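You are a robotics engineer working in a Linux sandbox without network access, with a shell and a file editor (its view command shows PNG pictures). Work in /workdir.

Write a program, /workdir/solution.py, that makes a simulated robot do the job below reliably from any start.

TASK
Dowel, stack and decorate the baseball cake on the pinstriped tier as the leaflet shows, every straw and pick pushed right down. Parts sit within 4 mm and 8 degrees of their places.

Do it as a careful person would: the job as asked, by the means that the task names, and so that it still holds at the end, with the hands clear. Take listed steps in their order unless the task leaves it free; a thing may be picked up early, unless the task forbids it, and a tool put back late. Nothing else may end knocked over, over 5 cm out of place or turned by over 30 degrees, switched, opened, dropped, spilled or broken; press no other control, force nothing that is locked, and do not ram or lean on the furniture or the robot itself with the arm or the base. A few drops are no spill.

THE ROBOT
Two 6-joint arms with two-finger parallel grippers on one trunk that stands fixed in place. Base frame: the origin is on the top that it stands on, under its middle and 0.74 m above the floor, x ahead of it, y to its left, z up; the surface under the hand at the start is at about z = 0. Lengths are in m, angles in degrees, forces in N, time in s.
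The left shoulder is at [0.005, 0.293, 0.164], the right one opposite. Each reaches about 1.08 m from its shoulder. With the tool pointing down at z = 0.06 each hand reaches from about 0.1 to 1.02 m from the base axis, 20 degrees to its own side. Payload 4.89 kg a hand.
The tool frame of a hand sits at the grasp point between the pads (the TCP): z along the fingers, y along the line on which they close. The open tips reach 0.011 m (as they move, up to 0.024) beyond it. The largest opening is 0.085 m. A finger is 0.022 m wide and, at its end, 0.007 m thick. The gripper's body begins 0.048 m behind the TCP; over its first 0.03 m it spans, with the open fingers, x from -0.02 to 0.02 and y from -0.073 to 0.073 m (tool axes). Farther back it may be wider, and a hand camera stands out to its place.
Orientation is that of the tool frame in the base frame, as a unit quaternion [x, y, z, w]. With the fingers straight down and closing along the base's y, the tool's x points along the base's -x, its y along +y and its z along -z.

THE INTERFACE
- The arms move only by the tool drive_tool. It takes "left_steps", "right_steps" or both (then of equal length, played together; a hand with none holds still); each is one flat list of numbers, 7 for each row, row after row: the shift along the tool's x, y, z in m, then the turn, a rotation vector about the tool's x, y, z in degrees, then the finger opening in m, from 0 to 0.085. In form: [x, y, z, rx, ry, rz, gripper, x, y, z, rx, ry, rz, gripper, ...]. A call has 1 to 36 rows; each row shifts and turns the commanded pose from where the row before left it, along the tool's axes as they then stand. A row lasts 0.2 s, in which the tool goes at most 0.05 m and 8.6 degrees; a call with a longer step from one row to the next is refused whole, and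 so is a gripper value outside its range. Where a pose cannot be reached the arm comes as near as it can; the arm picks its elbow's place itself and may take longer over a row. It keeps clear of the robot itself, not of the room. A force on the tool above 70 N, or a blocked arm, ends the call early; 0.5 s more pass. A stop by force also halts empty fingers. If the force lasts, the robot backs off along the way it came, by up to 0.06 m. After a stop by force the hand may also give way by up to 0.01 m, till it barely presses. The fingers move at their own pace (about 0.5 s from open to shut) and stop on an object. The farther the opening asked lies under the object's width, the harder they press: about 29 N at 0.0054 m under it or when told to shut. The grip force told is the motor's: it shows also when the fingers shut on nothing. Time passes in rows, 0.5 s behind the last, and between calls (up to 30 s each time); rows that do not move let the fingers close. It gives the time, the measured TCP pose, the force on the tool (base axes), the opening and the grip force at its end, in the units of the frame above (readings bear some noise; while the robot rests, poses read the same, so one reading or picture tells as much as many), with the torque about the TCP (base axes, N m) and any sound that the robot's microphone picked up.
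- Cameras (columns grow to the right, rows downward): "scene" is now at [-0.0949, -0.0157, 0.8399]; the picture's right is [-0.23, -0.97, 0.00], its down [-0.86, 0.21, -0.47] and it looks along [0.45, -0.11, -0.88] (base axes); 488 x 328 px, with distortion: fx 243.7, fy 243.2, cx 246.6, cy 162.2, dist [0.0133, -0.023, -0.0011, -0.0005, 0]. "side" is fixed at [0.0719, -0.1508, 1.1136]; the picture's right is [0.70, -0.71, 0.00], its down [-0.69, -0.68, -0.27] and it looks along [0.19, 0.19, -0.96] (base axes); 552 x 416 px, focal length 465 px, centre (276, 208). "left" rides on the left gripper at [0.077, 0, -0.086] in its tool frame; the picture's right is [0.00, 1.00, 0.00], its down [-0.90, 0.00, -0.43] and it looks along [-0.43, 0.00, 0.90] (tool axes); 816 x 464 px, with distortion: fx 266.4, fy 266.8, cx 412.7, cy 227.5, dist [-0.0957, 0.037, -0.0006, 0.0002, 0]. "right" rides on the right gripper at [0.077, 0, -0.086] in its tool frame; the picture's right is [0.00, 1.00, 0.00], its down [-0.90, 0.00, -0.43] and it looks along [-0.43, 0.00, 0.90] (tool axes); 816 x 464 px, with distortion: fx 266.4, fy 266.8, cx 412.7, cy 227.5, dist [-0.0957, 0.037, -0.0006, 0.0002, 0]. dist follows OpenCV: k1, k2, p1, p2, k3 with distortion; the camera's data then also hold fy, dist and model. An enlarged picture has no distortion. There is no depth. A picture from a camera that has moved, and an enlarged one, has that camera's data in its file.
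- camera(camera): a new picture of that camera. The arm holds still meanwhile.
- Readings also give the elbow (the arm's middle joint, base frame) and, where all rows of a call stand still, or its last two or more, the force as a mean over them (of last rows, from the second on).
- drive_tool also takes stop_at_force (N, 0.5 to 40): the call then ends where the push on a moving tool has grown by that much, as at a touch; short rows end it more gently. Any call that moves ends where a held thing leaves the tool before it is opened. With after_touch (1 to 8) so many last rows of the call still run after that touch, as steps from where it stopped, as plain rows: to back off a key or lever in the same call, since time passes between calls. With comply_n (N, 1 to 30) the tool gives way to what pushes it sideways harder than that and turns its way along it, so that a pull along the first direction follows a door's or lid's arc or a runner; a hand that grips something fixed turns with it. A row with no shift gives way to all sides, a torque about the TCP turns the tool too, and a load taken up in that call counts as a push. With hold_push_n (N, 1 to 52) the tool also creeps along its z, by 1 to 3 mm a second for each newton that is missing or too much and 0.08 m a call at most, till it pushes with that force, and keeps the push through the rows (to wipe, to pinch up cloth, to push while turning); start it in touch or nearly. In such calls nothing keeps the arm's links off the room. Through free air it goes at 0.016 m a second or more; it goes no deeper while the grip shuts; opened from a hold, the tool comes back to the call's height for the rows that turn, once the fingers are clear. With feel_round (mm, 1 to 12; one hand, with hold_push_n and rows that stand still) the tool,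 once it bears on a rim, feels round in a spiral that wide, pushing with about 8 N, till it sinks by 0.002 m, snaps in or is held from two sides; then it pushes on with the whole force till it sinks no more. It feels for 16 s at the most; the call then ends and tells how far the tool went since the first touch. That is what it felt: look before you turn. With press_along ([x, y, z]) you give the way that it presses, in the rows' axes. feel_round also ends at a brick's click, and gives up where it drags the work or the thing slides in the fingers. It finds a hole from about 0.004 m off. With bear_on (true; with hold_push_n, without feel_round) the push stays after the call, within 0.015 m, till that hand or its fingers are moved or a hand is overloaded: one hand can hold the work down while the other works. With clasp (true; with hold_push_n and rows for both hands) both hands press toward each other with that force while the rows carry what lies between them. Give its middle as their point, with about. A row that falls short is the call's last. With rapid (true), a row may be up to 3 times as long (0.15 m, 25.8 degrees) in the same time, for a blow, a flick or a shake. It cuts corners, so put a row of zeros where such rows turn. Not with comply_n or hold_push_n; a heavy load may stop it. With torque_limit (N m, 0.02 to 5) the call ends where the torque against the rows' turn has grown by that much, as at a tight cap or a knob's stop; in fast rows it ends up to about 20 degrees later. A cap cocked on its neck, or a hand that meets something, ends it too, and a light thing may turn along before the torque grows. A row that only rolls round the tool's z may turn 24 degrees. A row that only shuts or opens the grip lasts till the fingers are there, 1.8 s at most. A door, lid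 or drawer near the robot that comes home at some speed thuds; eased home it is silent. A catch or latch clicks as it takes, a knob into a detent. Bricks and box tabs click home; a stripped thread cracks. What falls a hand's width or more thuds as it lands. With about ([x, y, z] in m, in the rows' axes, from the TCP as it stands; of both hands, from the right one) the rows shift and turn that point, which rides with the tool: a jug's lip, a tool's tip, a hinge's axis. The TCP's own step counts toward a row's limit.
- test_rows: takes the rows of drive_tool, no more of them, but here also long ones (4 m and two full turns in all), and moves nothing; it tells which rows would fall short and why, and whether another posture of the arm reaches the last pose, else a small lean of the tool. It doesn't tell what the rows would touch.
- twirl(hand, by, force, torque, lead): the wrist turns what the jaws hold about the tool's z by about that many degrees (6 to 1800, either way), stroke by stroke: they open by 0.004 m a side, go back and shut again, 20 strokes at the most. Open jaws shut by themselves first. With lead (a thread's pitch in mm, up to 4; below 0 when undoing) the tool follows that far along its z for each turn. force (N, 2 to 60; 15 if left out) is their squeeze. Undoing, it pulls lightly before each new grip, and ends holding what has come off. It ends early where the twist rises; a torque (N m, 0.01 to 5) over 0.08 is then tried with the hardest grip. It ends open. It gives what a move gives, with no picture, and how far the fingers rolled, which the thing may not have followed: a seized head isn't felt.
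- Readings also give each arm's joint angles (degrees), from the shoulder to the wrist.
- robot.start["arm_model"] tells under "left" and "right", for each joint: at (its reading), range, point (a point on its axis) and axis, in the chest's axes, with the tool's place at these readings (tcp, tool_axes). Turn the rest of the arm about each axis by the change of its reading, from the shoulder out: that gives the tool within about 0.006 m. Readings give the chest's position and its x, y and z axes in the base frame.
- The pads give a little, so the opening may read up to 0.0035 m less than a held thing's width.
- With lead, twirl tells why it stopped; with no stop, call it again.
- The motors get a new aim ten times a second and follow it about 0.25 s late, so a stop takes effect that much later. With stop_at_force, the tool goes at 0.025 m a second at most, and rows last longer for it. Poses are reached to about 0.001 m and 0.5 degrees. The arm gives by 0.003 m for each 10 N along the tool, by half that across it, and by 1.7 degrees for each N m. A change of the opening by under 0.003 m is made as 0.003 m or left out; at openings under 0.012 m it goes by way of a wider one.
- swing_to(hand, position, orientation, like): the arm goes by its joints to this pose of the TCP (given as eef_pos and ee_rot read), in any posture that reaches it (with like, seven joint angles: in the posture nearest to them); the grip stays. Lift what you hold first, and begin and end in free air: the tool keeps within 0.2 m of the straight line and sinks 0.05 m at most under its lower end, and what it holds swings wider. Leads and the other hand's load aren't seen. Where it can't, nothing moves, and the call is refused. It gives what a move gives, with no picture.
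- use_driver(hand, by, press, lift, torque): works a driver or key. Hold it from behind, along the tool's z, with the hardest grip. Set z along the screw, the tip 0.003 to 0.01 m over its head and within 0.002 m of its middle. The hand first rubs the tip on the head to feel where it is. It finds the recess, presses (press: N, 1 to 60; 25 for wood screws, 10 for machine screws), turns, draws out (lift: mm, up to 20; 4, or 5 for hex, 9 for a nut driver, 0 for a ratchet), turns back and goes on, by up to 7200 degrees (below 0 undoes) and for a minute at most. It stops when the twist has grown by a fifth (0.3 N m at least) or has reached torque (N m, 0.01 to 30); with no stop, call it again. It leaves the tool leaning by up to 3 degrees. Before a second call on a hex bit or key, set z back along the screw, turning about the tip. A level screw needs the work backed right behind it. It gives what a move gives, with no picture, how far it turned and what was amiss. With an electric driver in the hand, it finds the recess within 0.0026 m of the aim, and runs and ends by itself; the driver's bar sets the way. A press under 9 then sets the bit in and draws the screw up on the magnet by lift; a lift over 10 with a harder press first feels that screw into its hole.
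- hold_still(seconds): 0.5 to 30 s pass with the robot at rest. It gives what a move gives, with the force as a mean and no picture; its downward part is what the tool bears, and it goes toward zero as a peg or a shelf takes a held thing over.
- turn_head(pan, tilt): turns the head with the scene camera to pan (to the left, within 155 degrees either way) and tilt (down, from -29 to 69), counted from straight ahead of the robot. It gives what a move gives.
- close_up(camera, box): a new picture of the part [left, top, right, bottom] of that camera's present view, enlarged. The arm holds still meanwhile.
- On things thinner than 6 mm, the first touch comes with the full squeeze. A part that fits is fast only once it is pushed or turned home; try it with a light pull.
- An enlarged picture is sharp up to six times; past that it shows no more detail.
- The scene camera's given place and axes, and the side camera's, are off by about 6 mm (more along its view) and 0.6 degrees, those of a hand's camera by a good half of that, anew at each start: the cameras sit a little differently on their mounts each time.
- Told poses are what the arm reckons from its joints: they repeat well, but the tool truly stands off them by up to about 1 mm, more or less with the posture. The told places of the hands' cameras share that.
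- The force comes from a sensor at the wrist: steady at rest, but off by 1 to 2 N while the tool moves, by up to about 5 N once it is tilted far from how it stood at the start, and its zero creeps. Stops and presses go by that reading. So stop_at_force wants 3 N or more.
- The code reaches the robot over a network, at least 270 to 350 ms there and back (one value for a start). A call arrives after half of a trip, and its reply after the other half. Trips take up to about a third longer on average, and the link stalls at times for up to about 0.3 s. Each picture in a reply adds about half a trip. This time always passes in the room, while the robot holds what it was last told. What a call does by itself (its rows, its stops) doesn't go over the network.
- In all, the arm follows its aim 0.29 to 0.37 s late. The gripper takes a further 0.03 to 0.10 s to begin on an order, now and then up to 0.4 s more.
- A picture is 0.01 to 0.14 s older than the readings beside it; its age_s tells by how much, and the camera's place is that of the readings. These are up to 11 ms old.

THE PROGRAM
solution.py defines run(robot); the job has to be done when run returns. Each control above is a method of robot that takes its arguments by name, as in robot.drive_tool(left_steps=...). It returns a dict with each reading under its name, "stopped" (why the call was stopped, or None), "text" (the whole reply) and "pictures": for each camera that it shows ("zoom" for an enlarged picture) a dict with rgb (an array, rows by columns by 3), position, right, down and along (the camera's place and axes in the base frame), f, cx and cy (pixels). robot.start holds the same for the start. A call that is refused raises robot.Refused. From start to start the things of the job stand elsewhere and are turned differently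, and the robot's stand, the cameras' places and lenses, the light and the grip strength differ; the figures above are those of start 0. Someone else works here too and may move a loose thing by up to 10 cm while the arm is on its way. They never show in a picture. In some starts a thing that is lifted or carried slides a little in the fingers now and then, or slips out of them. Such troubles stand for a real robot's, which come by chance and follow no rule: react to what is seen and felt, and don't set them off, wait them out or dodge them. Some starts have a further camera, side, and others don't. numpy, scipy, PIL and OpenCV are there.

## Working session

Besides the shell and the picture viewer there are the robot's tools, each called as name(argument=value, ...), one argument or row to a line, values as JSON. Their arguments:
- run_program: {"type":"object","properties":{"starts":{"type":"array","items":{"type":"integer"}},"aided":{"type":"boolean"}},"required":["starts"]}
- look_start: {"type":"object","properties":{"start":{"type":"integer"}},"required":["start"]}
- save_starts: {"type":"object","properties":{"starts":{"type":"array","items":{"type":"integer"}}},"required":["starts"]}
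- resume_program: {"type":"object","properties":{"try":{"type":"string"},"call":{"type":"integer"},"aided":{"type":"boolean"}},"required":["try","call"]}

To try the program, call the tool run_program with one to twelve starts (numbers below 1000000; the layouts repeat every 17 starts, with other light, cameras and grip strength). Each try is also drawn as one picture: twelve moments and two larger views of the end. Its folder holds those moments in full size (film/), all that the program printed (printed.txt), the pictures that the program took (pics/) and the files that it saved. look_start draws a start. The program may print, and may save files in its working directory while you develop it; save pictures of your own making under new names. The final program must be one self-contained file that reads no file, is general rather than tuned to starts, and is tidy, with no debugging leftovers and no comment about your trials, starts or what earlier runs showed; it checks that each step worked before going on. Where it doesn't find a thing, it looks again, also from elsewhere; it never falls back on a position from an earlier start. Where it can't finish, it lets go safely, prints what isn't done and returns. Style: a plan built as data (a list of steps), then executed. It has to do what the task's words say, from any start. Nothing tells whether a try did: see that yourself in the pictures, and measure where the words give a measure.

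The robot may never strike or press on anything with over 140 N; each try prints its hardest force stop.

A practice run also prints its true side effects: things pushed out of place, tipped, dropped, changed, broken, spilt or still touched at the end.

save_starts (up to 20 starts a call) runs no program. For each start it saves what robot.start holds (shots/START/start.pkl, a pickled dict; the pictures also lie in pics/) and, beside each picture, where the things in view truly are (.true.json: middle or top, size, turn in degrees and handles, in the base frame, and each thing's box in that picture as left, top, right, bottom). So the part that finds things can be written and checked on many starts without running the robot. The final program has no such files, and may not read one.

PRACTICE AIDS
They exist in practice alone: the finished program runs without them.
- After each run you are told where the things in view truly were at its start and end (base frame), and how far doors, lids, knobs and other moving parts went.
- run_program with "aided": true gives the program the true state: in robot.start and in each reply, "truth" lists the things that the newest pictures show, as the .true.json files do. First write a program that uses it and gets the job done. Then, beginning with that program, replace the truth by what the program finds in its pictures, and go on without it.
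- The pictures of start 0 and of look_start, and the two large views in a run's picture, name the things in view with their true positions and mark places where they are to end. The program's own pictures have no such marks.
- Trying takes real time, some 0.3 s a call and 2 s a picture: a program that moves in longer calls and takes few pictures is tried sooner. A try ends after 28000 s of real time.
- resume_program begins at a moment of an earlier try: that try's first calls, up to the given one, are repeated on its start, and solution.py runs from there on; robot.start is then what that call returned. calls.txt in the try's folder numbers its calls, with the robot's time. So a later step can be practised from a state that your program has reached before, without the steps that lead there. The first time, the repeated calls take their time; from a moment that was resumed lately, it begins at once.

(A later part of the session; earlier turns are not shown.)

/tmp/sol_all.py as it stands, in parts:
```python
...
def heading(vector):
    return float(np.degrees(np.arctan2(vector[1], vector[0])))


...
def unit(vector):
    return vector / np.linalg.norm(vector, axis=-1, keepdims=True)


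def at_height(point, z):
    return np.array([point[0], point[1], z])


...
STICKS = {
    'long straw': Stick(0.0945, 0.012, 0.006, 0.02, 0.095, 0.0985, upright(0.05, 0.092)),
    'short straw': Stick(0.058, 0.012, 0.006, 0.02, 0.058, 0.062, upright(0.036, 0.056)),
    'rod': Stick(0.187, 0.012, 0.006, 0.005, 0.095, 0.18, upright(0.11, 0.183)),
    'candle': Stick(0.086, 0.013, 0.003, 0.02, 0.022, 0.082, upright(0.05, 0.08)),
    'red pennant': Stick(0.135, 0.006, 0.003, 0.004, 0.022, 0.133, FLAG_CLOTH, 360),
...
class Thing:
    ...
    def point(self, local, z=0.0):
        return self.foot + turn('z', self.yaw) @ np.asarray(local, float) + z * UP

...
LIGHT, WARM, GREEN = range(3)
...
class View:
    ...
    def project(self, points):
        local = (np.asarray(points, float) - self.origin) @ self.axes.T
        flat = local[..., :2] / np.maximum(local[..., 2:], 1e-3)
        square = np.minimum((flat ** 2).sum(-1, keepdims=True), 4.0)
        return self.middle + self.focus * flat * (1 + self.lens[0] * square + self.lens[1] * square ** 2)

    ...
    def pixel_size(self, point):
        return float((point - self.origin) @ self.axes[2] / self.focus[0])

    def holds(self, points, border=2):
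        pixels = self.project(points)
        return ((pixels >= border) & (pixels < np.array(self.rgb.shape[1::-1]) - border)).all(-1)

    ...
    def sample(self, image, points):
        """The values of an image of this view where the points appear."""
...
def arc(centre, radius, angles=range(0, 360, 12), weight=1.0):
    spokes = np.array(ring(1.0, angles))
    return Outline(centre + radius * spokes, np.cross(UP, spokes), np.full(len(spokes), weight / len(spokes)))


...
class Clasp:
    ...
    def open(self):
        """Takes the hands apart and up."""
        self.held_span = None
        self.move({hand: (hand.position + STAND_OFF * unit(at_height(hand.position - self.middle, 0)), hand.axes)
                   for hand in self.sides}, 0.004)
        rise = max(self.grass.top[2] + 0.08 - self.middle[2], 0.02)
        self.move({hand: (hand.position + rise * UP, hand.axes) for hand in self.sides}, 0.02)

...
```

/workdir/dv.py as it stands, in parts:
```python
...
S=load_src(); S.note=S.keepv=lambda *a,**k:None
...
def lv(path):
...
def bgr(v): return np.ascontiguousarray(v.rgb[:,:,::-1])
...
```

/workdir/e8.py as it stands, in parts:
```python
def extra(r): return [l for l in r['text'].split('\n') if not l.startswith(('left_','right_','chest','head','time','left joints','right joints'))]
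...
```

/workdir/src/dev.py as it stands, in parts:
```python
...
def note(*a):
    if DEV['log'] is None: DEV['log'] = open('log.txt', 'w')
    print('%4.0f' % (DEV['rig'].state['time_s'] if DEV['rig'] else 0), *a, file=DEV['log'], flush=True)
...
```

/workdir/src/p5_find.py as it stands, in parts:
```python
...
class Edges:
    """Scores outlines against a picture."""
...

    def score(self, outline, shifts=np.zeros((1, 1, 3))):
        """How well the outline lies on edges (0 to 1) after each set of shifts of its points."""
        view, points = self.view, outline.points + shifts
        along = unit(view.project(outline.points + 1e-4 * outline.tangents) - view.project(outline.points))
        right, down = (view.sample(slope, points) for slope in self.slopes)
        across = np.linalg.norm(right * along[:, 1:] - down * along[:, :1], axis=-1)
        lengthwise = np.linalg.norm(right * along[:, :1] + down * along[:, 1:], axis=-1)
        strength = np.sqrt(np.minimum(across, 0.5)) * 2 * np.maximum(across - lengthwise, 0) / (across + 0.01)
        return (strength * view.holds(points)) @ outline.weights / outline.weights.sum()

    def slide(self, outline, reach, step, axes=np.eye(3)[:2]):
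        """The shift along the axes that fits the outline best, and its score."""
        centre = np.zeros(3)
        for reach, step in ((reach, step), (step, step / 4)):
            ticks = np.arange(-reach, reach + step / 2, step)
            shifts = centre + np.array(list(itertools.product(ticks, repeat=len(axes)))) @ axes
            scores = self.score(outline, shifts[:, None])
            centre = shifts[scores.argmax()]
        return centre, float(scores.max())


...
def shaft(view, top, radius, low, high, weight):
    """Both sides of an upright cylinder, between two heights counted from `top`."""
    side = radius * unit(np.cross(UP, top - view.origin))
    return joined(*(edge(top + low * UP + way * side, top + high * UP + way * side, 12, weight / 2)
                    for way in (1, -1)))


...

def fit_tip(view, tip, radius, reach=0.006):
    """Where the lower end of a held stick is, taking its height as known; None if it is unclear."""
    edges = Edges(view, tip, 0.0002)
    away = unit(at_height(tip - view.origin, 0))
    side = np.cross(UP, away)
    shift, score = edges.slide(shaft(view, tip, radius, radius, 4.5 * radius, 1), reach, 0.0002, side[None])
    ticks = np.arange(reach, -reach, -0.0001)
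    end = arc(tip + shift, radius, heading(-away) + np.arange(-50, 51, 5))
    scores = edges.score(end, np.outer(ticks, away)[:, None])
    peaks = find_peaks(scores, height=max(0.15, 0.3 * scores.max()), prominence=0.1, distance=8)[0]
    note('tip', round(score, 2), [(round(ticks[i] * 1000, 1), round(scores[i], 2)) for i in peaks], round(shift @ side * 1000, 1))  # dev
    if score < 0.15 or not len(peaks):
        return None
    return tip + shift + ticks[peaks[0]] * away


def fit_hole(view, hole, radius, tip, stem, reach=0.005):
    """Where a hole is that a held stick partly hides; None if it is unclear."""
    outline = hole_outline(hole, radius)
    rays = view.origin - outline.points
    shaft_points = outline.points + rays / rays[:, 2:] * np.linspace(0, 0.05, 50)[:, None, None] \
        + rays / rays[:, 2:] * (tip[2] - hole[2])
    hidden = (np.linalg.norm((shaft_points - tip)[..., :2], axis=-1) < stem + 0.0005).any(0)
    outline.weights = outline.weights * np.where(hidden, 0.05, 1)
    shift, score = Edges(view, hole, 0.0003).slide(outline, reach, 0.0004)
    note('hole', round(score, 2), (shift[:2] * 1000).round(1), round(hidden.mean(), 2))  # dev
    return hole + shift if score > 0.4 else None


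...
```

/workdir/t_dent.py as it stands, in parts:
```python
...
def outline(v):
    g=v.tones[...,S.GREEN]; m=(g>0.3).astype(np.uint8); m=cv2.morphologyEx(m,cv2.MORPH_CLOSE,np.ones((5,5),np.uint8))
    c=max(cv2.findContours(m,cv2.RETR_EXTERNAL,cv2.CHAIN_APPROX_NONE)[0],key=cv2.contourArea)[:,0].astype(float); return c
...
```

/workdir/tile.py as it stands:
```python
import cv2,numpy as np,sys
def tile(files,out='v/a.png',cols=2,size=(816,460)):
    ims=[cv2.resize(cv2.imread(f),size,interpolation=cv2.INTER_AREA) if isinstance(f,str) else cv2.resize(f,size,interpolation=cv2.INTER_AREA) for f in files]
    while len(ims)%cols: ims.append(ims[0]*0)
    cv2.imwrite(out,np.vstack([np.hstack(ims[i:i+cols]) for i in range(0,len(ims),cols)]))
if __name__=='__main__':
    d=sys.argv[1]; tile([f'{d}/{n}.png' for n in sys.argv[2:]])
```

```bash
cd /workdir; cat > t_aim.py <<'E'
from dv import *
import sys
# t_aim.py COLS files... : aim pictures with the expected tip (red) and hole (green)
ims=[]
for pat in sys.argv[2:]:
  for f in sorted(glob.glob(pat)):
    v=lv(f); im=bgr(v); k=S.STICKS[v.extra['kind']]
    for c,r,col in ((v.extra['tip'],k.stem,(0,0,255)),(v.extra['hole'],k.stem+.0013,(0,255,0))):
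        for p in v.project(S.arc(c,r).points): cv2.circle(im,tuple(int(round(x)) for x in p),1,col,-1)
    cv2.putText(im,f.split('start')[-1][:-4],(5,22),0,0.8,(0,0,255),2); ims.append(im)
c=int(sys.argv[1]); tile(ims,cols=c,size=(1632//c,928//c))
E
for s in 37 44 45 56; do ls runs/038_start$s/*candle*.pkl | tr '\n' ' ' | sed 's/runs\/038_start//g' | cut -c1-700; echo; done
```

```text
37/059_pre_candle.pkl 37/060_aim_candle.pkl 37/061_aim_candle.pkl 37/062_aim_candle.pkl 37/063_aim_candle.pkl 37/064_aim_candle.pkl 37/065_aim_candle.pkl 37/066_aim_candle.pkl 37/067_aim_candle.pkl 37/068_aim_candle.pkl 37/069_aim_candle.pkl 37/070_aim_candle.pkl 37/071_aim_candle.pkl 37/072_aim_candle.pkl 37/073_aim_candle.pkl 37/074_aim_candle.pkl 37/077_pre_candle.pkl 37/078_aim_candle.pkl 37/079_aim_candle.pkl 37/080_aim_candle.pkl 37/081_aim_candle.pkl 37/082_aim_candle.pkl 37/083_aim_candle.pkl 37/084_aim_candle.pkl 37/085_aim_candle.pkl 37/086_aim_candle.pkl 37/087_aim_candle.pkl 37/088_aim_candle.pkl 37/089_aim_candle.pkl 37/090_aim_candle.pkl 37/091_aim_candle.pkl 37/092_aim_candle.

44/062_pre_candle.pkl 44/063_aim_candle.pkl 44/064_aim_candle.pkl 44/065_aim_candle.pkl 44/066_aim_candle.pkl 44/067_aim_candle.pkl 44/068_aim_candle.pkl 44/069_aim_candle.pkl 44/070_aim_candle.pkl 44/071_aim_candle.pkl 44/072_aim_candle.pkl 44/073_aim_candle.pkl 44/074_aim_candle.pkl 44/075_aim_candle.pkl 44/076_aim_candle.pkl 44/077_aim_candle.pkl 44/078_aim_candle.pkl 44/079_aim_candle.pkl 44/080_aim_candle.pkl 44/081_aim_candle.pkl 44/082_aim_candle.pkl 44/083_aim_candle.pkl 44/084_aim_candle.pkl 44/085_aim_candle.pkl 44/086_aim_candle.pkl 44/087_aim_candle.pkl 44/088_aim_candle.pkl 44/091_pre_candle.pkl 44/094_pre_candle.pkl 44/097_pre_candle.pkl 

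45/059_pre_candle.pkl 45/060_aim_candle.pkl 45/061_aim_candle.pkl 45/062_after_candle.pkl 45/063_pre_candle.pkl 45/064_aim_candle.pkl 45/065_aim_candle.pkl 45/066_after_candle.pkl 45/067_pre_candle.pkl 45/068_aim_candle.pkl 45/069_aim_candle.pkl 45/070_after_candle.pkl 45/071_pre_candle.pkl 45/072_aim_candle.pkl 45/073_aim_candle.pkl 45/074_aim_candle.pkl 45/075_aim_candle.pkl 45/076_aim_candle.pkl 45/077_aim_candle.pkl 45/078_aim_candle.pkl 45/079_aim_candle.pkl 45/080_aim_candle.pkl 45/081_aim_candle.pkl 45/082_aim_candle.pkl 45/083_aim_candle.pkl 45/084_aim_candle.pkl 45/085_aim_candle.pkl 45/086_aim_candle.pkl 45/087_aim_candle.pkl 45/088_aim_candle.pkl 45/089_aim_candle.pkl 45/090_aim_c

56/067_pre_candle.pkl 56/068_aim_candle.pkl 56/069_aim_candle.pkl 56/070_after_candle.pkl 56/071_pre_candle.pkl 56/072_aim_candle.pkl 56/073_aim_candle.pkl 56/074_after_candle.pkl 56/075_pre_candle.pkl 56/076_aim_candle.pkl 56/077_aim_candle.pkl 56/078_after_candle.pkl 56/079_pre_candle.pkl 56/080_aim_candle.pkl 56/081_aim_candle.pkl 56/082_after_candle.pkl 56/083_pre_candle.pkl 56/084_aim_candle.pkl 56/085_aim_candle.pkl 56/086_aim_candle.pkl 56/087_aim_candle.pkl 56/088_aim_candle.pkl 56/089_aim_candle.pkl 56/090_aim_candle.pkl 56/091_aim_candle.pkl 56/092_aim_candle.pkl 56/093_aim_candle.pkl 56/094_aim_candle.pkl 56/095_aim_candle.pkl 56/096_aim_candle.pkl 56/097_aim_candle.pkl 56/098_aim
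```

```bash
cd /workdir; python3 t_aim.py 3 'runs/038_start37/06[012]_aim*' 'runs/038_start44/06[345]_aim*' 'runs/038_start45/07[235]_aim*' 'runs/038_start56/08[456]_aim*'
```

```text
(no output)
```

View /workdir/v/a.png

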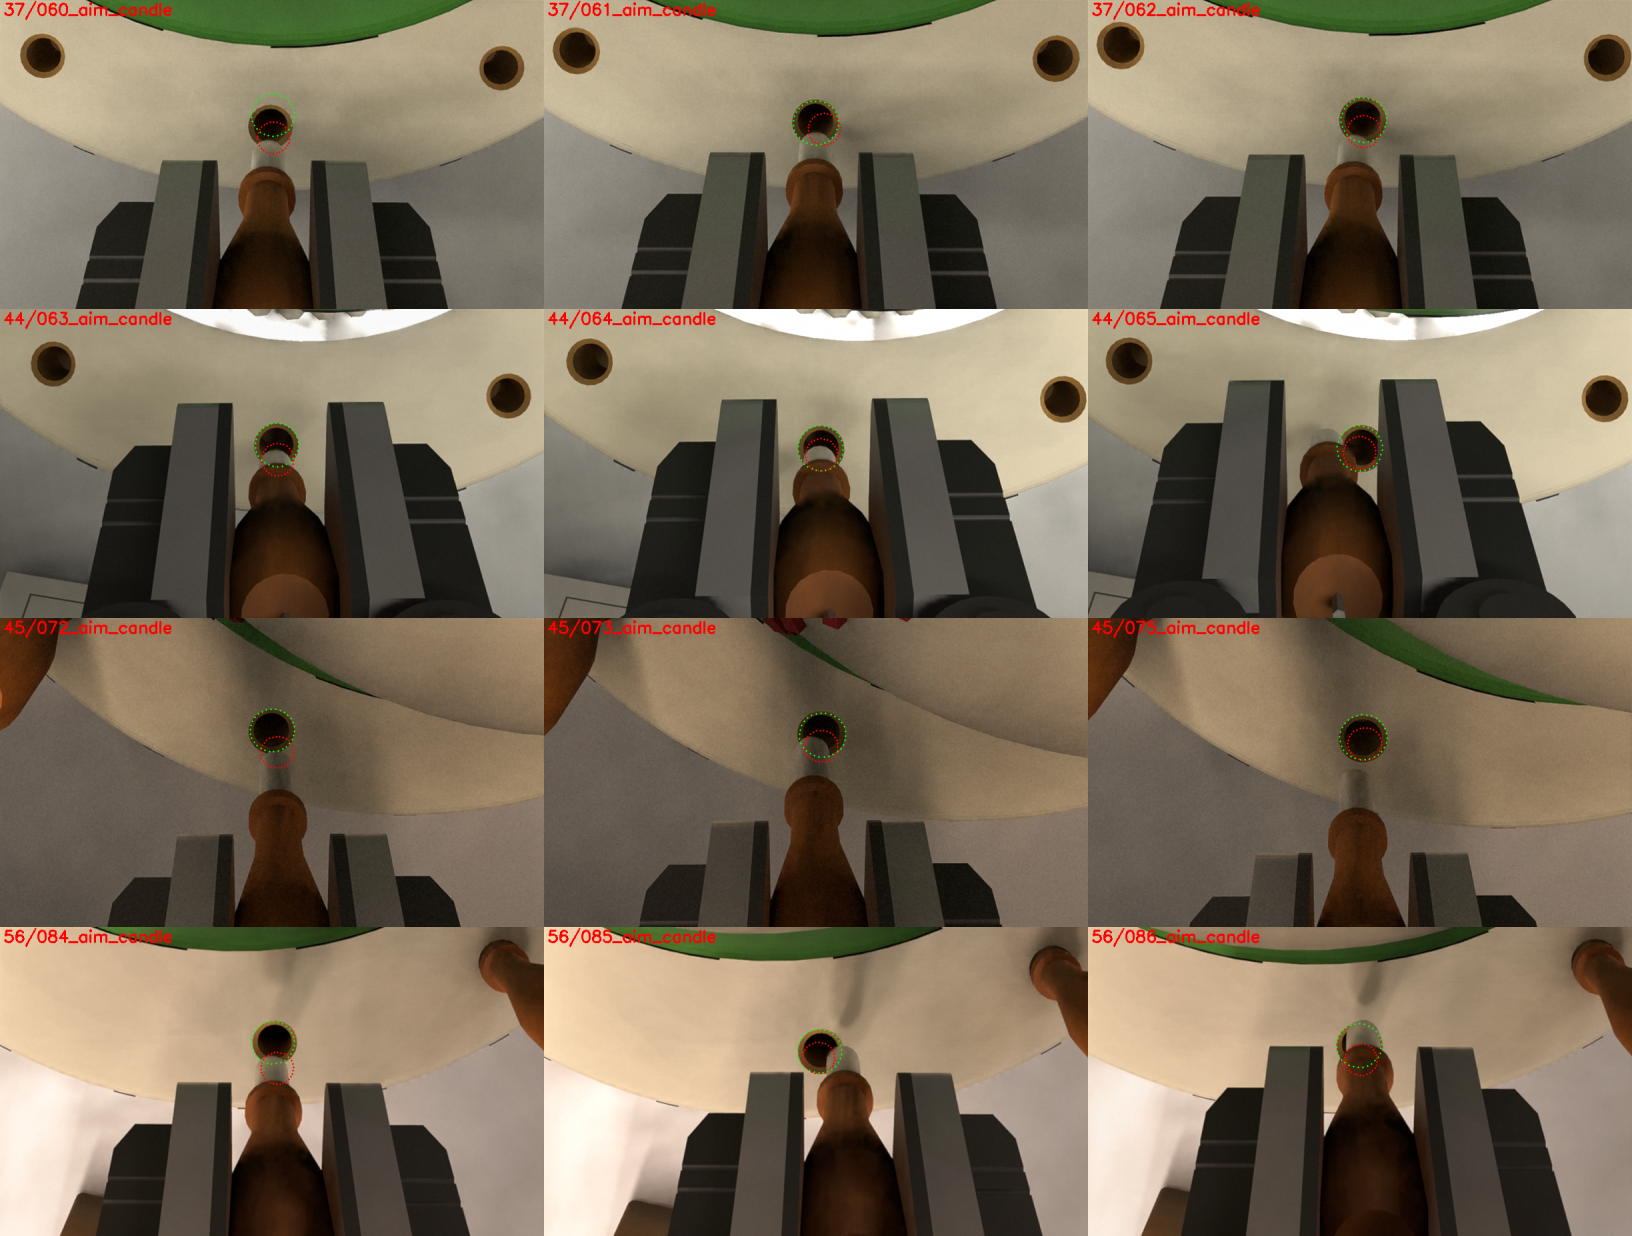

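```bash
cd /workdir; cp -r src /tmp/src_bak8; cat > t_tip0.py <<'E'
from dv import *
import collections
# tones of shaft, icing, hole in the aim pictures
rows=collections.defaultdict(list)
for d in sorted(glob.glob('runs/038_start*')):
    fs=sorted(glob.glob(d+'/*.pkl'))
    for a,b in zip(fs,fs[1:]):
        if '_aim_' in a and '_after_' in b:
            v=lv(a); k=v.extra['kind']; tip=v.extra['tip']; hole=v.extra['hole']; r=S.STICKS[k].stem
            away=S.unit(S.at_height(tip-v.origin,0)); side=np.cross(S.UP,away)
            ang=np.degrees(np.arccos(-S.unit(tip-v.origin)[2]))
            ins=v.sample(v.tones,np.array([tip+z*S.UP+w*r*side for z in (0.004,0.006,0.008) for w in (-.5,0,.5)])).mean(0)
            out=v.sample(v.tones,np.array([tip+z*S.UP+w*(r+.002)*side for z in (0.008,0.010,0.012) for w in (-1,1)])).mean(0)
            h=v.sample(v.tones,np.array([hole+away*r*0.7]))[0]
            rows[k].append(np.r_[ins-out,ins-h,ang,(v.tool.T@(tip-v.tcp))[1]*1000])
for k,x in rows.items():
    x=np.array(x); print(k,len(x)); print('  mean',x.mean(0).round(2)); print('  min ',x.min(0).round(2)); print('  max ',x.max(0).round(2))
E
python3 t_tip0.py; grep -c "entry" runs/038_start*/log.txt; for s in 36 37 38 40 41 42 43 44 45 52 56; do awk '/==/{n=$3" "$4" "$5} /entry/{c[n]++} END{for(k in c) if(c[k]>1) printf "%s:%d  ",k,c[k]; print ""}' runs/038_start$s/log.txt; done
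```

```text
long straw 44
  mean [-0.35 -0.89 -0.01  0.03  0.05 -0.01 22.5   0.41]
  min  [-0.7  -1.   -0.05 -0.01 -0.04 -0.03 19.35 -0.74]
  max  [-0.16 -0.65  0.01  0.08  0.11  0.02 23.62  1.64]
rod 11
  mean [-0.01  0.19  0.03  0.02 -0.01 -0.   16.23  0.42]
  min  [-0.12  0.16  0.02 -0.01 -0.03 -0.01 15.3  -1.06]
  max  [ 0.05  0.2   0.04  0.04 -0.01  0.   17.14  1.3 ]
short straw 27
  mean [ 0.18  0.15 -1.45  0.05 -0.    0.01 28.23  0.54]
  min  [-0.42  0.07 -1.59 -0.04 -0.04 -0.11 25.93 -1.09]
  max  [ 0.49  0.28 -1.13  0.15  0.02  0.06 38.7   2.02]
candle 27
  mean [-0.11 -0.06 -0.01  0.03 -0.01 -0.   24.32  0.3 ]
  min  [-0.86 -0.15 -0.03 -0.34 -0.07 -0.02 15.83 -0.97]
  max  [ 0.33  0.27  0.03  0.47  0.25  0.01 34.24  1.62]
red pennant 4
  mean [-0.46  0.13  0.02 -0.13  0.11  0.02 19.15 -1.22]
  min  [-0.55  0.05  0.01 -0.23  0.1   0.01 17.26 -1.85]
  max  [-0.26  0.16  0.03 -0.06  0.13  0.03 21.3   0.08]
yellow pennant 2
  mean [-0.36  0.04  0.01 -0.25  0.07  0.01 19.07  1.98]
  min  [-0.53  0.02  0.   -0.39  0.04  0.01 18.9   1.93]
  max  [-0.19  0.06  0.01 -0.1   0.09  0.01 19.24  2.04]
star 1
  mean [ 0.17 -0.09 -0.02  0.04 -0.01  0.01 26.5   0.6 ]
  min  [ 0.17 -0.09 -0.02  0.04 -0.01  0.01 26.5   0.6 ]
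  max  [ 0.17 -0.09 -0.02  0.04 -0.01  0.01 26.5   0.6 ]
runs/038_start36/log.txt:5
runs/038_start37/log.txt:81
runs/038_start38/log.txt:15
runs/038_start40/log.txt:15
runs/038_start41/log.txt:17
runs/038_start42/log.txt:6
runs/038_start43/log.txt:65
runs/038_start44/log.txt:56
runs/038_start45/log.txt:59
runs/038_start46/log.txt:0
runs/038_start52/log.txt:8
runs/038_start56/log.txt:61

candle 1 :73  

candle 4 :2  
candle 1 :2  
long straw 3:2  
yellow pennant :48  candle 1 :2  candle 2 :2  candle 3 :2  
candle 1 :48  
candle 4 :48  

candle 2 :2  candle 5 :48  
```

```bash
cd /workdir; python3 - <<'E'
import re
p='src/p5_find.py'; s=open(p).read()
old=s[s.index("    def score(self, outline, shifts"):s.index("    def slide(")]
new='''    def score(self, outline, shifts=np.zeros((1, 1, 3)), pale=False):
        """How well the outline lies on edges (0 to 1) after each set of shifts of its points.

        With `pale`, an edge counts against it unless the brighter side is on the outline's left."""
        view, points = self.view, outline.points + shifts
        along = unit(view.project(outline.points + 1e-4 * outline.tangents) - view.project(outline.points))
        right, down = (view.sample(slope, points) for slope in self.slopes)
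        leftward = right * along[:, 1:] - down * along[:, :1]
        across = np.linalg.norm(leftward, axis=-1)
        lengthwise = np.linalg.norm(right * along[:, :1] + down * along[:, 1:], axis=-1)
        strength = np.sqrt(np.minimum(across, 0.5)) * 2 * np.maximum(across - lengthwise, 0) / (across + 0.01)
        if pale:
            strength *= np.clip(leftward[..., LIGHT] / 0.03, -1, 1)
        return (strength * view.holds(points)) @ outline.weights / outline.weights.sum()

'''
s=s.replace(old,new)
old=s[s.index("def fit_tip("):s.index("def fit_hole(")]
new='''def fit_tip(view, tip, radius, middle):
    """Where a held stick's lower end is, taking its height as known, and how clear its far edge is.

    The end lies near the plane between the pads, of which `middle` is a point."""
    edges, side = Edges(view, tip, 0.00025), view.tool[:, 1]
    away = unit(at_height(tip - view.origin, 0))
    start = tip - (tip - middle) @ side * side
    end = arc(start, radius, heading(away) + np.arange(-65, 66, 5))
    sides = shaft(view, start, radius, 0.001, 0.001 + 3.5 * radius, 1)
    shifts = np.array([along * away + across * side for along in np.arange(-0.007, 0.0071, 0.0002)
                       for across in np.arange(-0.003, 0.0031, 0.0002)])[:, None]
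    clearness = edges.score(end, shifts, pale=True)
    best = np.argmax(clearness + 0.3 * edges.score(end, shifts) + 0.7 * edges.score(sides, shifts))
    note('tip', round(clearness[best], 2), ((start + shifts[best, 0] - tip) @ np.array([away, side]).T * 1000).round(1), round(shifts[best, 0] @ side * 1000, 1))  # dev
    return start + shifts[best, 0], clearness[best]


'''
s=s.replace(old,new); open(p,'w').write(s)
E
cat > t_tip1.py <<'E'
from dv import *
import sys
ims=[]
fs=[f for pat in sys.argv[1:] for f in sorted(glob.glob(pat))]
for f in fs:
    v=lv(f); im=bgr(v); k=S.STICKS[v.extra['kind']]
    tip,c=S.fit_tip(v,v.extra['tip'],k.stem,v.tcp)
    away=S.unit(S.at_height(tip-v.origin,0))
    px=v.project(v.extra['hole']); R=int((k.stem+0.008)/v.pixel_size(tip))
    M=np.float32([[80/R,0,80-px[0]*80/R],[0,80/R,70-px[1]*80/R]])
    im=cv2.warpAffine(im,M,(160,160)); im=np.clip(im*(190/np.percentile(im,90)),0,255).astype(np.uint8)
    for p in v.project(S.arc(tip,k.stem,S.heading(away)+np.arange(-90,91,30)).points): cv2.circle(im,tuple(int(round(x)) for x in M@np.r_[p,1]),1,(0,0,255),-1)
    n=f.split('start')[-1]; cv2.putText(im,'%s %.2f %.1f'%(n[:n.index('_')],c,(tip-v.tcp)@v.tool[:,1]*1000),(2,12),0,0.42,(255,0,0),1); ims.append(im)
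print(len(ims)); tile(ims,cols=11,size=(160,160))
E
python3 t_tip1.py 'runs/038_start37/06[0-5]_aim*' 'runs/038_start44/06[3-7]_aim*' 'runs/038_start45/0[67]?_aim_candle*' 'runs/038_start56/0[678]?_aim_candle*' 'runs/038_start4[01]/*aim_candle*' 'runs/038_start41/*aim_star*'  'runs/030_start0/*aim_star*'
```

```text
62
```

View /workdir/v/a.png

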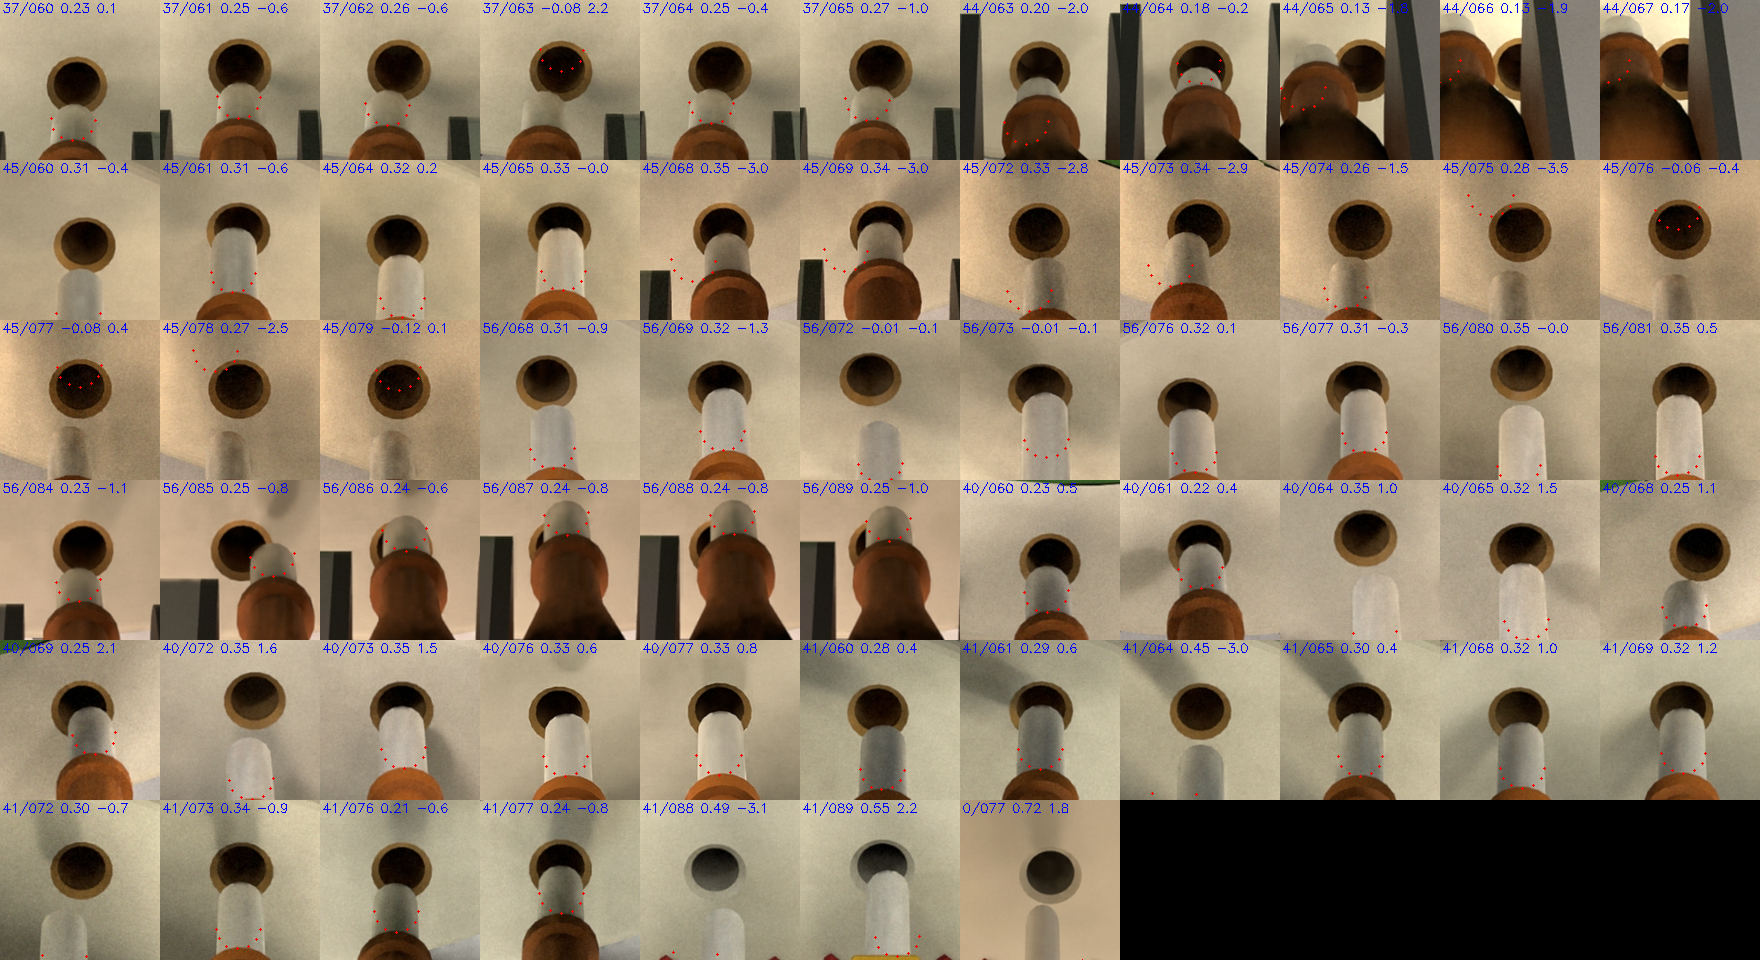

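```bash
cd /workdir; sed -i 's/end = arc(start, radius, heading(away) + np.arange(-65, 66, 5))/end = arc(start, radius, heading(-away) + np.arange(-65, 66, 5))/; s/how clear its far edge is/how clear its edge is/' src/p5_find.py; sed -i 's/S.heading(away)+np/S.heading(-away)+np/' t_tip1.py; python3 t_tip1.py 'runs/038_start37/06[0-5]_aim*' 'runs/038_start44/06[3-7]_aim*' 'runs/038_start45/0[67]?_aim_candle*' 'runs/038_start56/0[678]?_aim_candle*' 'runs/038_start4[01]/*aim_candle*' 'runs/038_start41/*aim_star*'  'runs/030_start0/*aim_star*'
```

```text
62
```

View /workdir/v/a.png

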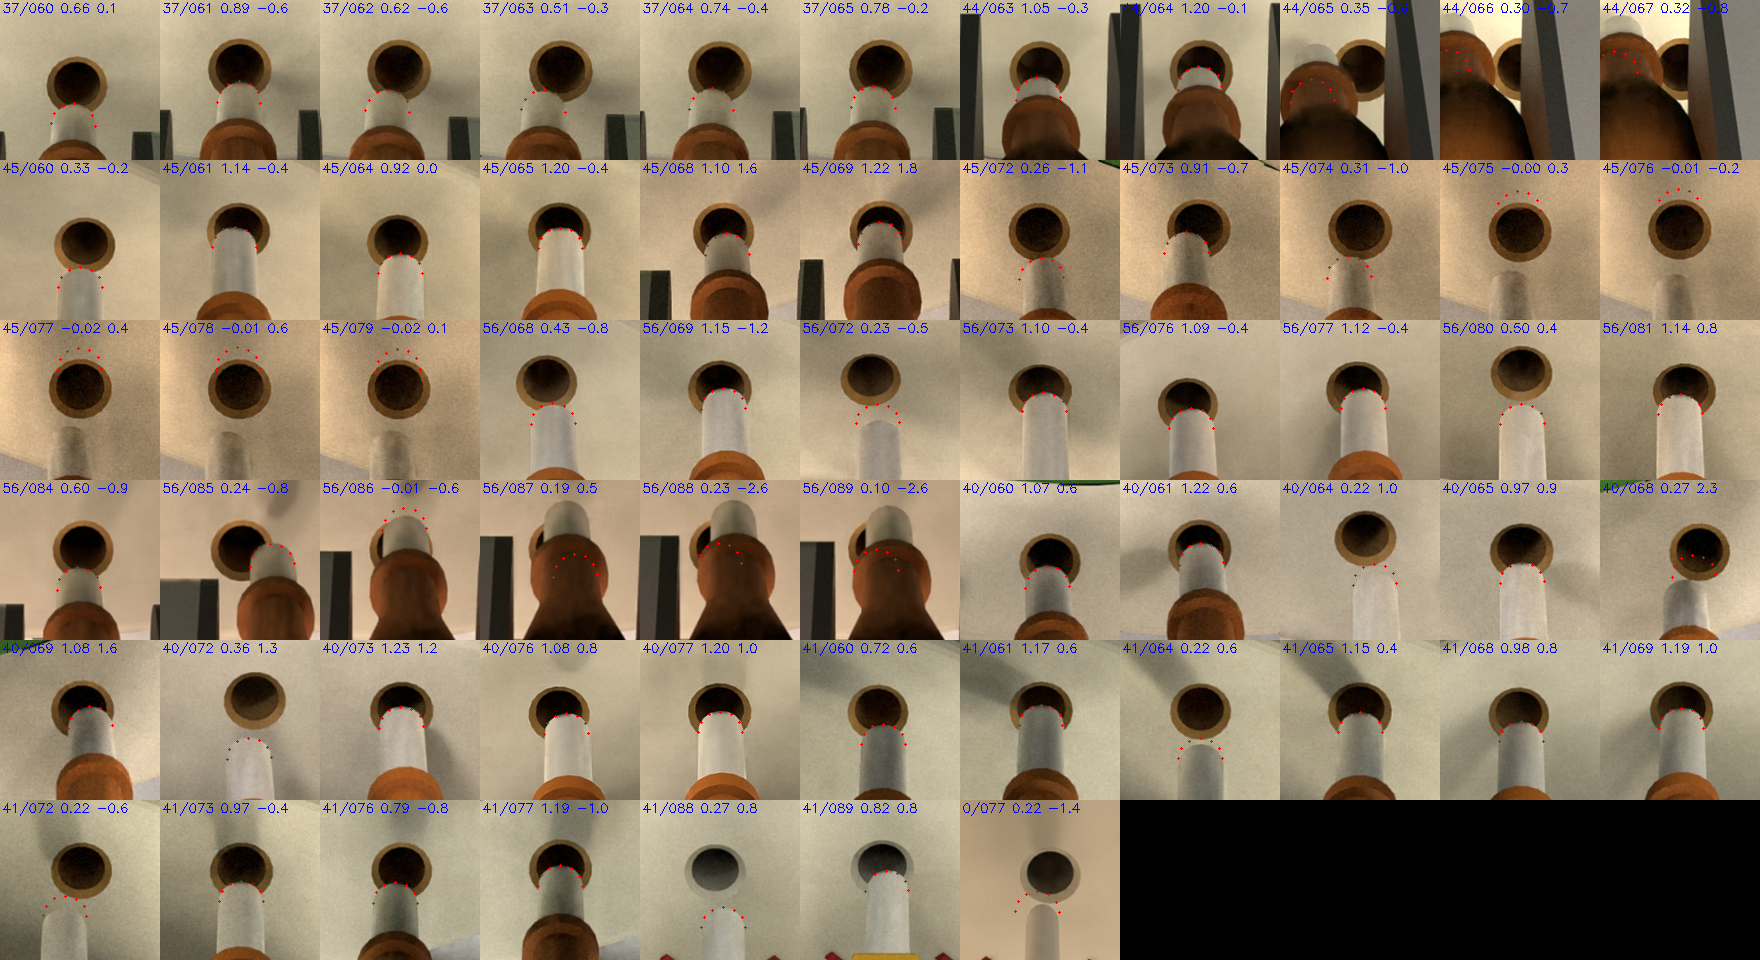

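```bash
cd /workdir; for s in 42 36; do echo "--- $s"; awk '/== grass tier/{f=1} f' runs/038_start$s/log.txt | cut -c1-230 | head -42; done; echo --- 46; cut -c1-200 runs/038_start46/log.txt | head -50
```

```text
--- 42
 288 == grass tier
 293 measure grass 1.0 [0. 0.]
 293 (Side(azimuth=96, lean=-12), Side(azimuth=276, lean=26)) -8.804915492212444
 305 grass [-0.3  0.1  0. ] 0.0
 312 grass [ 0.3 -0.   0. ] 0.0
 319 carry  [ 0.4287 -0.1603  0.    ] 117.1 [-0.4  5.7  0.3] [ 5.4 -7.3  2.3]
 321 carry  [ 0.4286 -0.1605  0.011 ] 116.5 [-1.   6.4 -2.5] [ 4.5 -8.1  0.5]
 325 carry  [ 0.4286 -0.1603  0.08  ] 115.9 [-1.6  6.3 -2.3] [ 4.6 -8.3  0.3]
 328 carry  [ 0.4288 -0.1598  0.1493] 116.3 [-0.8  5.6 -2.1] [ 4.5 -8.5  0.5]
 331 carry  [ 0.429  -0.1614  0.218 ] 116.0 [-0.7  7.3 -2.3] [ 4.1 -8.8 -0.3]
 331 held [ 1.4  0.7 -2.2] -1.1 [ 0.4304 -0.1606  0.2159] 68.5 gras[0.429, -0.161, 0.247] y-81.0 t1 z[0.214, 0.28]
 336 carry  [ 0.4088 -0.2488  0.2174] 108.9 [-0.3  0.6  0.1] [ 4.6 -1.6  3. ]
 341 TROUBLE the grass tier has slipped out
 341 == grass tier
 347 measure base 0.89 [0. 0.]
 347 room 4 -4.242640687119281 [ 0.015 -0.015  0.   ]
 359 measure grass 0.99 [12. 24.]
 359 TROUBLE the hands cannot both get at the grass tier
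 359 == grass tier
 364 measure base 0.89 [0. 0.]
 364 room 4 76.85613781254058 [-0.03 -0.03  0.  ]
 364 stance right 4.8 6
 390 pushed 0 [-0.1 -0.7  1.3] [ 0.4716 -0.3209  0.0308]
 395 TROUBLE stopped in row 10 (right hand): the force on the tool changed by as much as was asked; the commanded pose now lies on the row's line, as far along as the tool got
 395 == grass tier
 398 measure base 0.89 [0. 0.]
 398 room 1 -4.242640687119281 [ 0.015 -0.015  0.   ]
 406 measure grass 0.98 [0. 2.]
 406 TROUBLE the hands cannot both get at the grass tier
 406 == grass tier
 412 measure base 0.89 [0. 0.]
 412 room 1 -4.242640687119281 [ 0.015 -0.015  0.   ]
 420 measure grass 0.99 [0. 2.]
 420 TROUBLE the hands cannot both get at the grass tier
 420 == grass tier
 426 measure base 0.89 [0. 0.]
 426 room 1 -4.242640687119289 [ 0.015 -0.015  0.   ]
 434 measure grass 0.99 [0. 2.]
 434 TROUBLE the hands cannot both get at the grass tier
 434 == grass tier
 439 measure base 0.89 [0. 0.]
 439 room 1 -4.242640687119289 [ 0.015 -0.015  0.   ]
--- 36
 279 == grass tier
 285 measure grass 0.99 [-2.  2.]
 285 (Side(azimuth=102, lean=-12), Side(azimuth=282, lean=26)) -10.446775733350364
 299 grass [-1.7 -1.7  0. ] -0.0
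 306 grass [0.1 0.  0. ] 0.0
 313 carry  [ 0.4384  0.1588 -0.    ] 117.3 [-1.2  5.9  0.2] [ 0.2 -8.  -1.3]
 315 carry  [0.4381 0.1589 0.0107] 116.7 [-1.5  7.2 -2.3] [ 0.6 -8.  -4.1]
 319 carry  [0.4382 0.1592 0.08  ] 116.5 [-1.5  6.8 -2.5] [ 0.5 -7.4 -4.1]
 322 carry  [0.4385 0.1584 0.149 ] 116.1 [-2.2  7.9 -2.3] [ 0.9 -8.1 -4.4]
 325 carry  [0.4385 0.159  0.2184] 116.4 [-1.3  5.6 -2.4] [ 0.9 -6.3 -4.1]
 325 held [-0.6 -1.3 -1.2] 0.4 [0.4379 0.1576 0.2171] 67.1 gras[0.439, 0.159, 0.248] y-83.0 t0 z[0.217, 0.28]
 330 carry  [0.41   0.0659 0.2176] 118.0 [-0.9  5.3 -2.2] [ 0.  -5.4 -3.9]
 334 carry  [ 0.3819 -0.0271  0.2187] 106.9 [ 0.2  1.2 -0.1] [-0.5 -1.3 -1.8]
 339 TROUBLE the grass tier has slipped out
 339 == grass tier
 345 measure base 0.91 [0. 0.]
 345 room 19 215.98585640131245 [ 0.09 -0.12  0.  ]
 345 stance right 10.1 6
 404 pushed 0.14862922399311734 [-8.3  7.7  3.7] [ 0.3625 -0.1358  0.0291]
 413 measure base 0.92 [-8. -2.]
 418 measure grass -0.75 [-24.  24.]
 437 TROUBLE the grass cannot be found again
 437 == grass tier
 440 measure base 0.91 [0. 0.]
 446 measure grass -0.75 [-24.  24.]
 465 TROUBLE the grass cannot be found again
 465 == grass tier
 468 measure base 0.91 [0. 0.]
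 474 measure grass -0.75 [-24.  24.]
 493 TROUBLE the grass cannot be found again
 493 == grass tier
 496 measure base 0.91 [0. 0.]
 502 measure grass -0.75 [-24.  24.]
 521 TROUBLE the grass cannot be found again
 521 == grass tier
 524 measure base 0.91 [0. 0.]
 530 measure grass -0.75 [-24.  24.]
 549 TROUBLE the grass cannot be found again
 549 == grass tier
 552 measure base 0.91 [0. 0.]
 558 measure grass -0.75 [-24.  24.]
 578 TROUBLE the grass cannot be found again
--- 46
   0 == finding the parts
   2 line [ 0. -1.  0.] [(0.118, 0.17), (0.124, 0.17)]
   2 found base [ 0.312 -0.435] 176 grass [ 0.38  -0.193] 56 rack [ 0.142 -0.674] 94 rack [ 0.178 -0.172] 96 ball [ 0.424 -0.772] 0
   2 == checking the cameras
  37 mount left [-1.  -2.5  4.9] [-0.28 -0.3  -0.08]
  62 mount right [ 2.2 -1.9 -5.5] [-0.15  0.04  0.13]
  62 == measuring the parts
  62 found base [ 0.312 -0.435] 176 grass [ 0.38  -0.193] 56 rack [ 0.142 -0.674] 94 rack [ 0.178 -0.172] 96 ball [ 0.424 -0.772] 0
  62 TROUBLE no camera can get there
  62 == measuring the parts
  67 line [ 0. -1.  0.] [(0.162, 0.16), (0.17, 0.26), (0.18, 0.21)]
  71 line [ 0. -1.  0.] [(0.162, 0.16), (0.17, 0.26), (0.18, 0.21)]
  76 line [ 0. -1.  0.] [(0.162, 0.16), (0.17, 0.26), (0.18, 0.21)]
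  81 line [ 0. -1.  0.] [(0.162, 0.16), (0.17, 0.26), (0.18, 0.21)]
  86 line [ 0. -1.  0.] [(0.162, 0.16), (0.17, 0.26), (0.18, 0.21)]
  90 line [ 0. -1.  0.] [(0.162, 0.16), (0.17, 0.26), (0.18, 0.21)]
  96 line [ 0. -1.  0.] [(0.162, 0.16), (0.17, 0.26), (0.18, 0.21)]
 100 line [ 0. -1.  0.] [(0.162, 0.16), (0.17, 0.26), (0.18, 0.21)]
 106 line [ 0. -1.  0.] [(0.162, 0.16), (0.17, 0.26), (0.18, 0.21)]
 113 line [ 0. -1.  0.] [(0.162, 0.16), (0.17, 0.26), (0.18, 0.21)]
 118 line [ 0. -1.  0.] [(0.162, 0.16), (0.17, 0.26), (0.18, 0.21)]
 123 line [ 0. -1.  0.] [(0.162, 0.16), (0.17, 0.26), (0.18, 0.21)]
 123 TROUBLE not found: ball
 123 == measuring the parts
 130 line [ 0. -1.  0.] [(0.112, 0.17), (0.122, 0.26), (0.132, 0.21)]
 130 found base [ 0.312 -0.435] 176 grass [ 0.38  -0.193] 56 rack [ 0.142 -0.674] 94 rack [ 0.178 -0.172] 96 ball [ 0.424 -0.778] 0
 130 TROUBLE no camera can get there
 130 == measuring the parts
 135 line [ 0. -1.  0.] [(0.162, 0.16), (0.17, 0.26), (0.18, 0.21)]
 140 line [ 0. -1.  0.] [(0.162, 0.16), (0.17, 0.26), (0.18, 0.21)]
 145 line [ 0. -1.  0.] [(0.162, 0.16), (0.17, 0.26), (0.18, 0.21)]
 150 line [ 0. -1.  0.] [(0.162, 0.16), (0.17, 0.26), (0.18, 0.21)]
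 155 line [ 0. -1.  0.] [(0.162, 0.16), (0.17, 0.26), (0.18, 0.21)]
 160 line [ 0. -1.  0.] [(0.162, 0.16), (0.17, 0.26), (0.18, 0.21)]
 165 line [ 0. -1.  0.] [(0.162, 0.16), (0.17, 0.26), (0.18, 0.21)]
 170 line [ 0. -1.  0.] [(0.162, 0.16), (0.17, 0.26), (0.18, 0.21)]
 175 line [ 0. -1.  0.] [(0.162, 0.16), (0.17, 0.26), (0.18, 0.21)]
 183 line [ 0. -1.  0.] [(0.162, 0.16), (0.17, 0.26), (0.18, 0.21)]
 189 line [ 0. -1.  0.] [(0.162, 0.16), (0.17, 0.26), (0.18, 0.21)]
 194 line [ 0. -1.  0.] [(0.162, 0.16), (0.17, 0.26), (0.18, 0.21)]
 194 TROUBLE not found: ball
```

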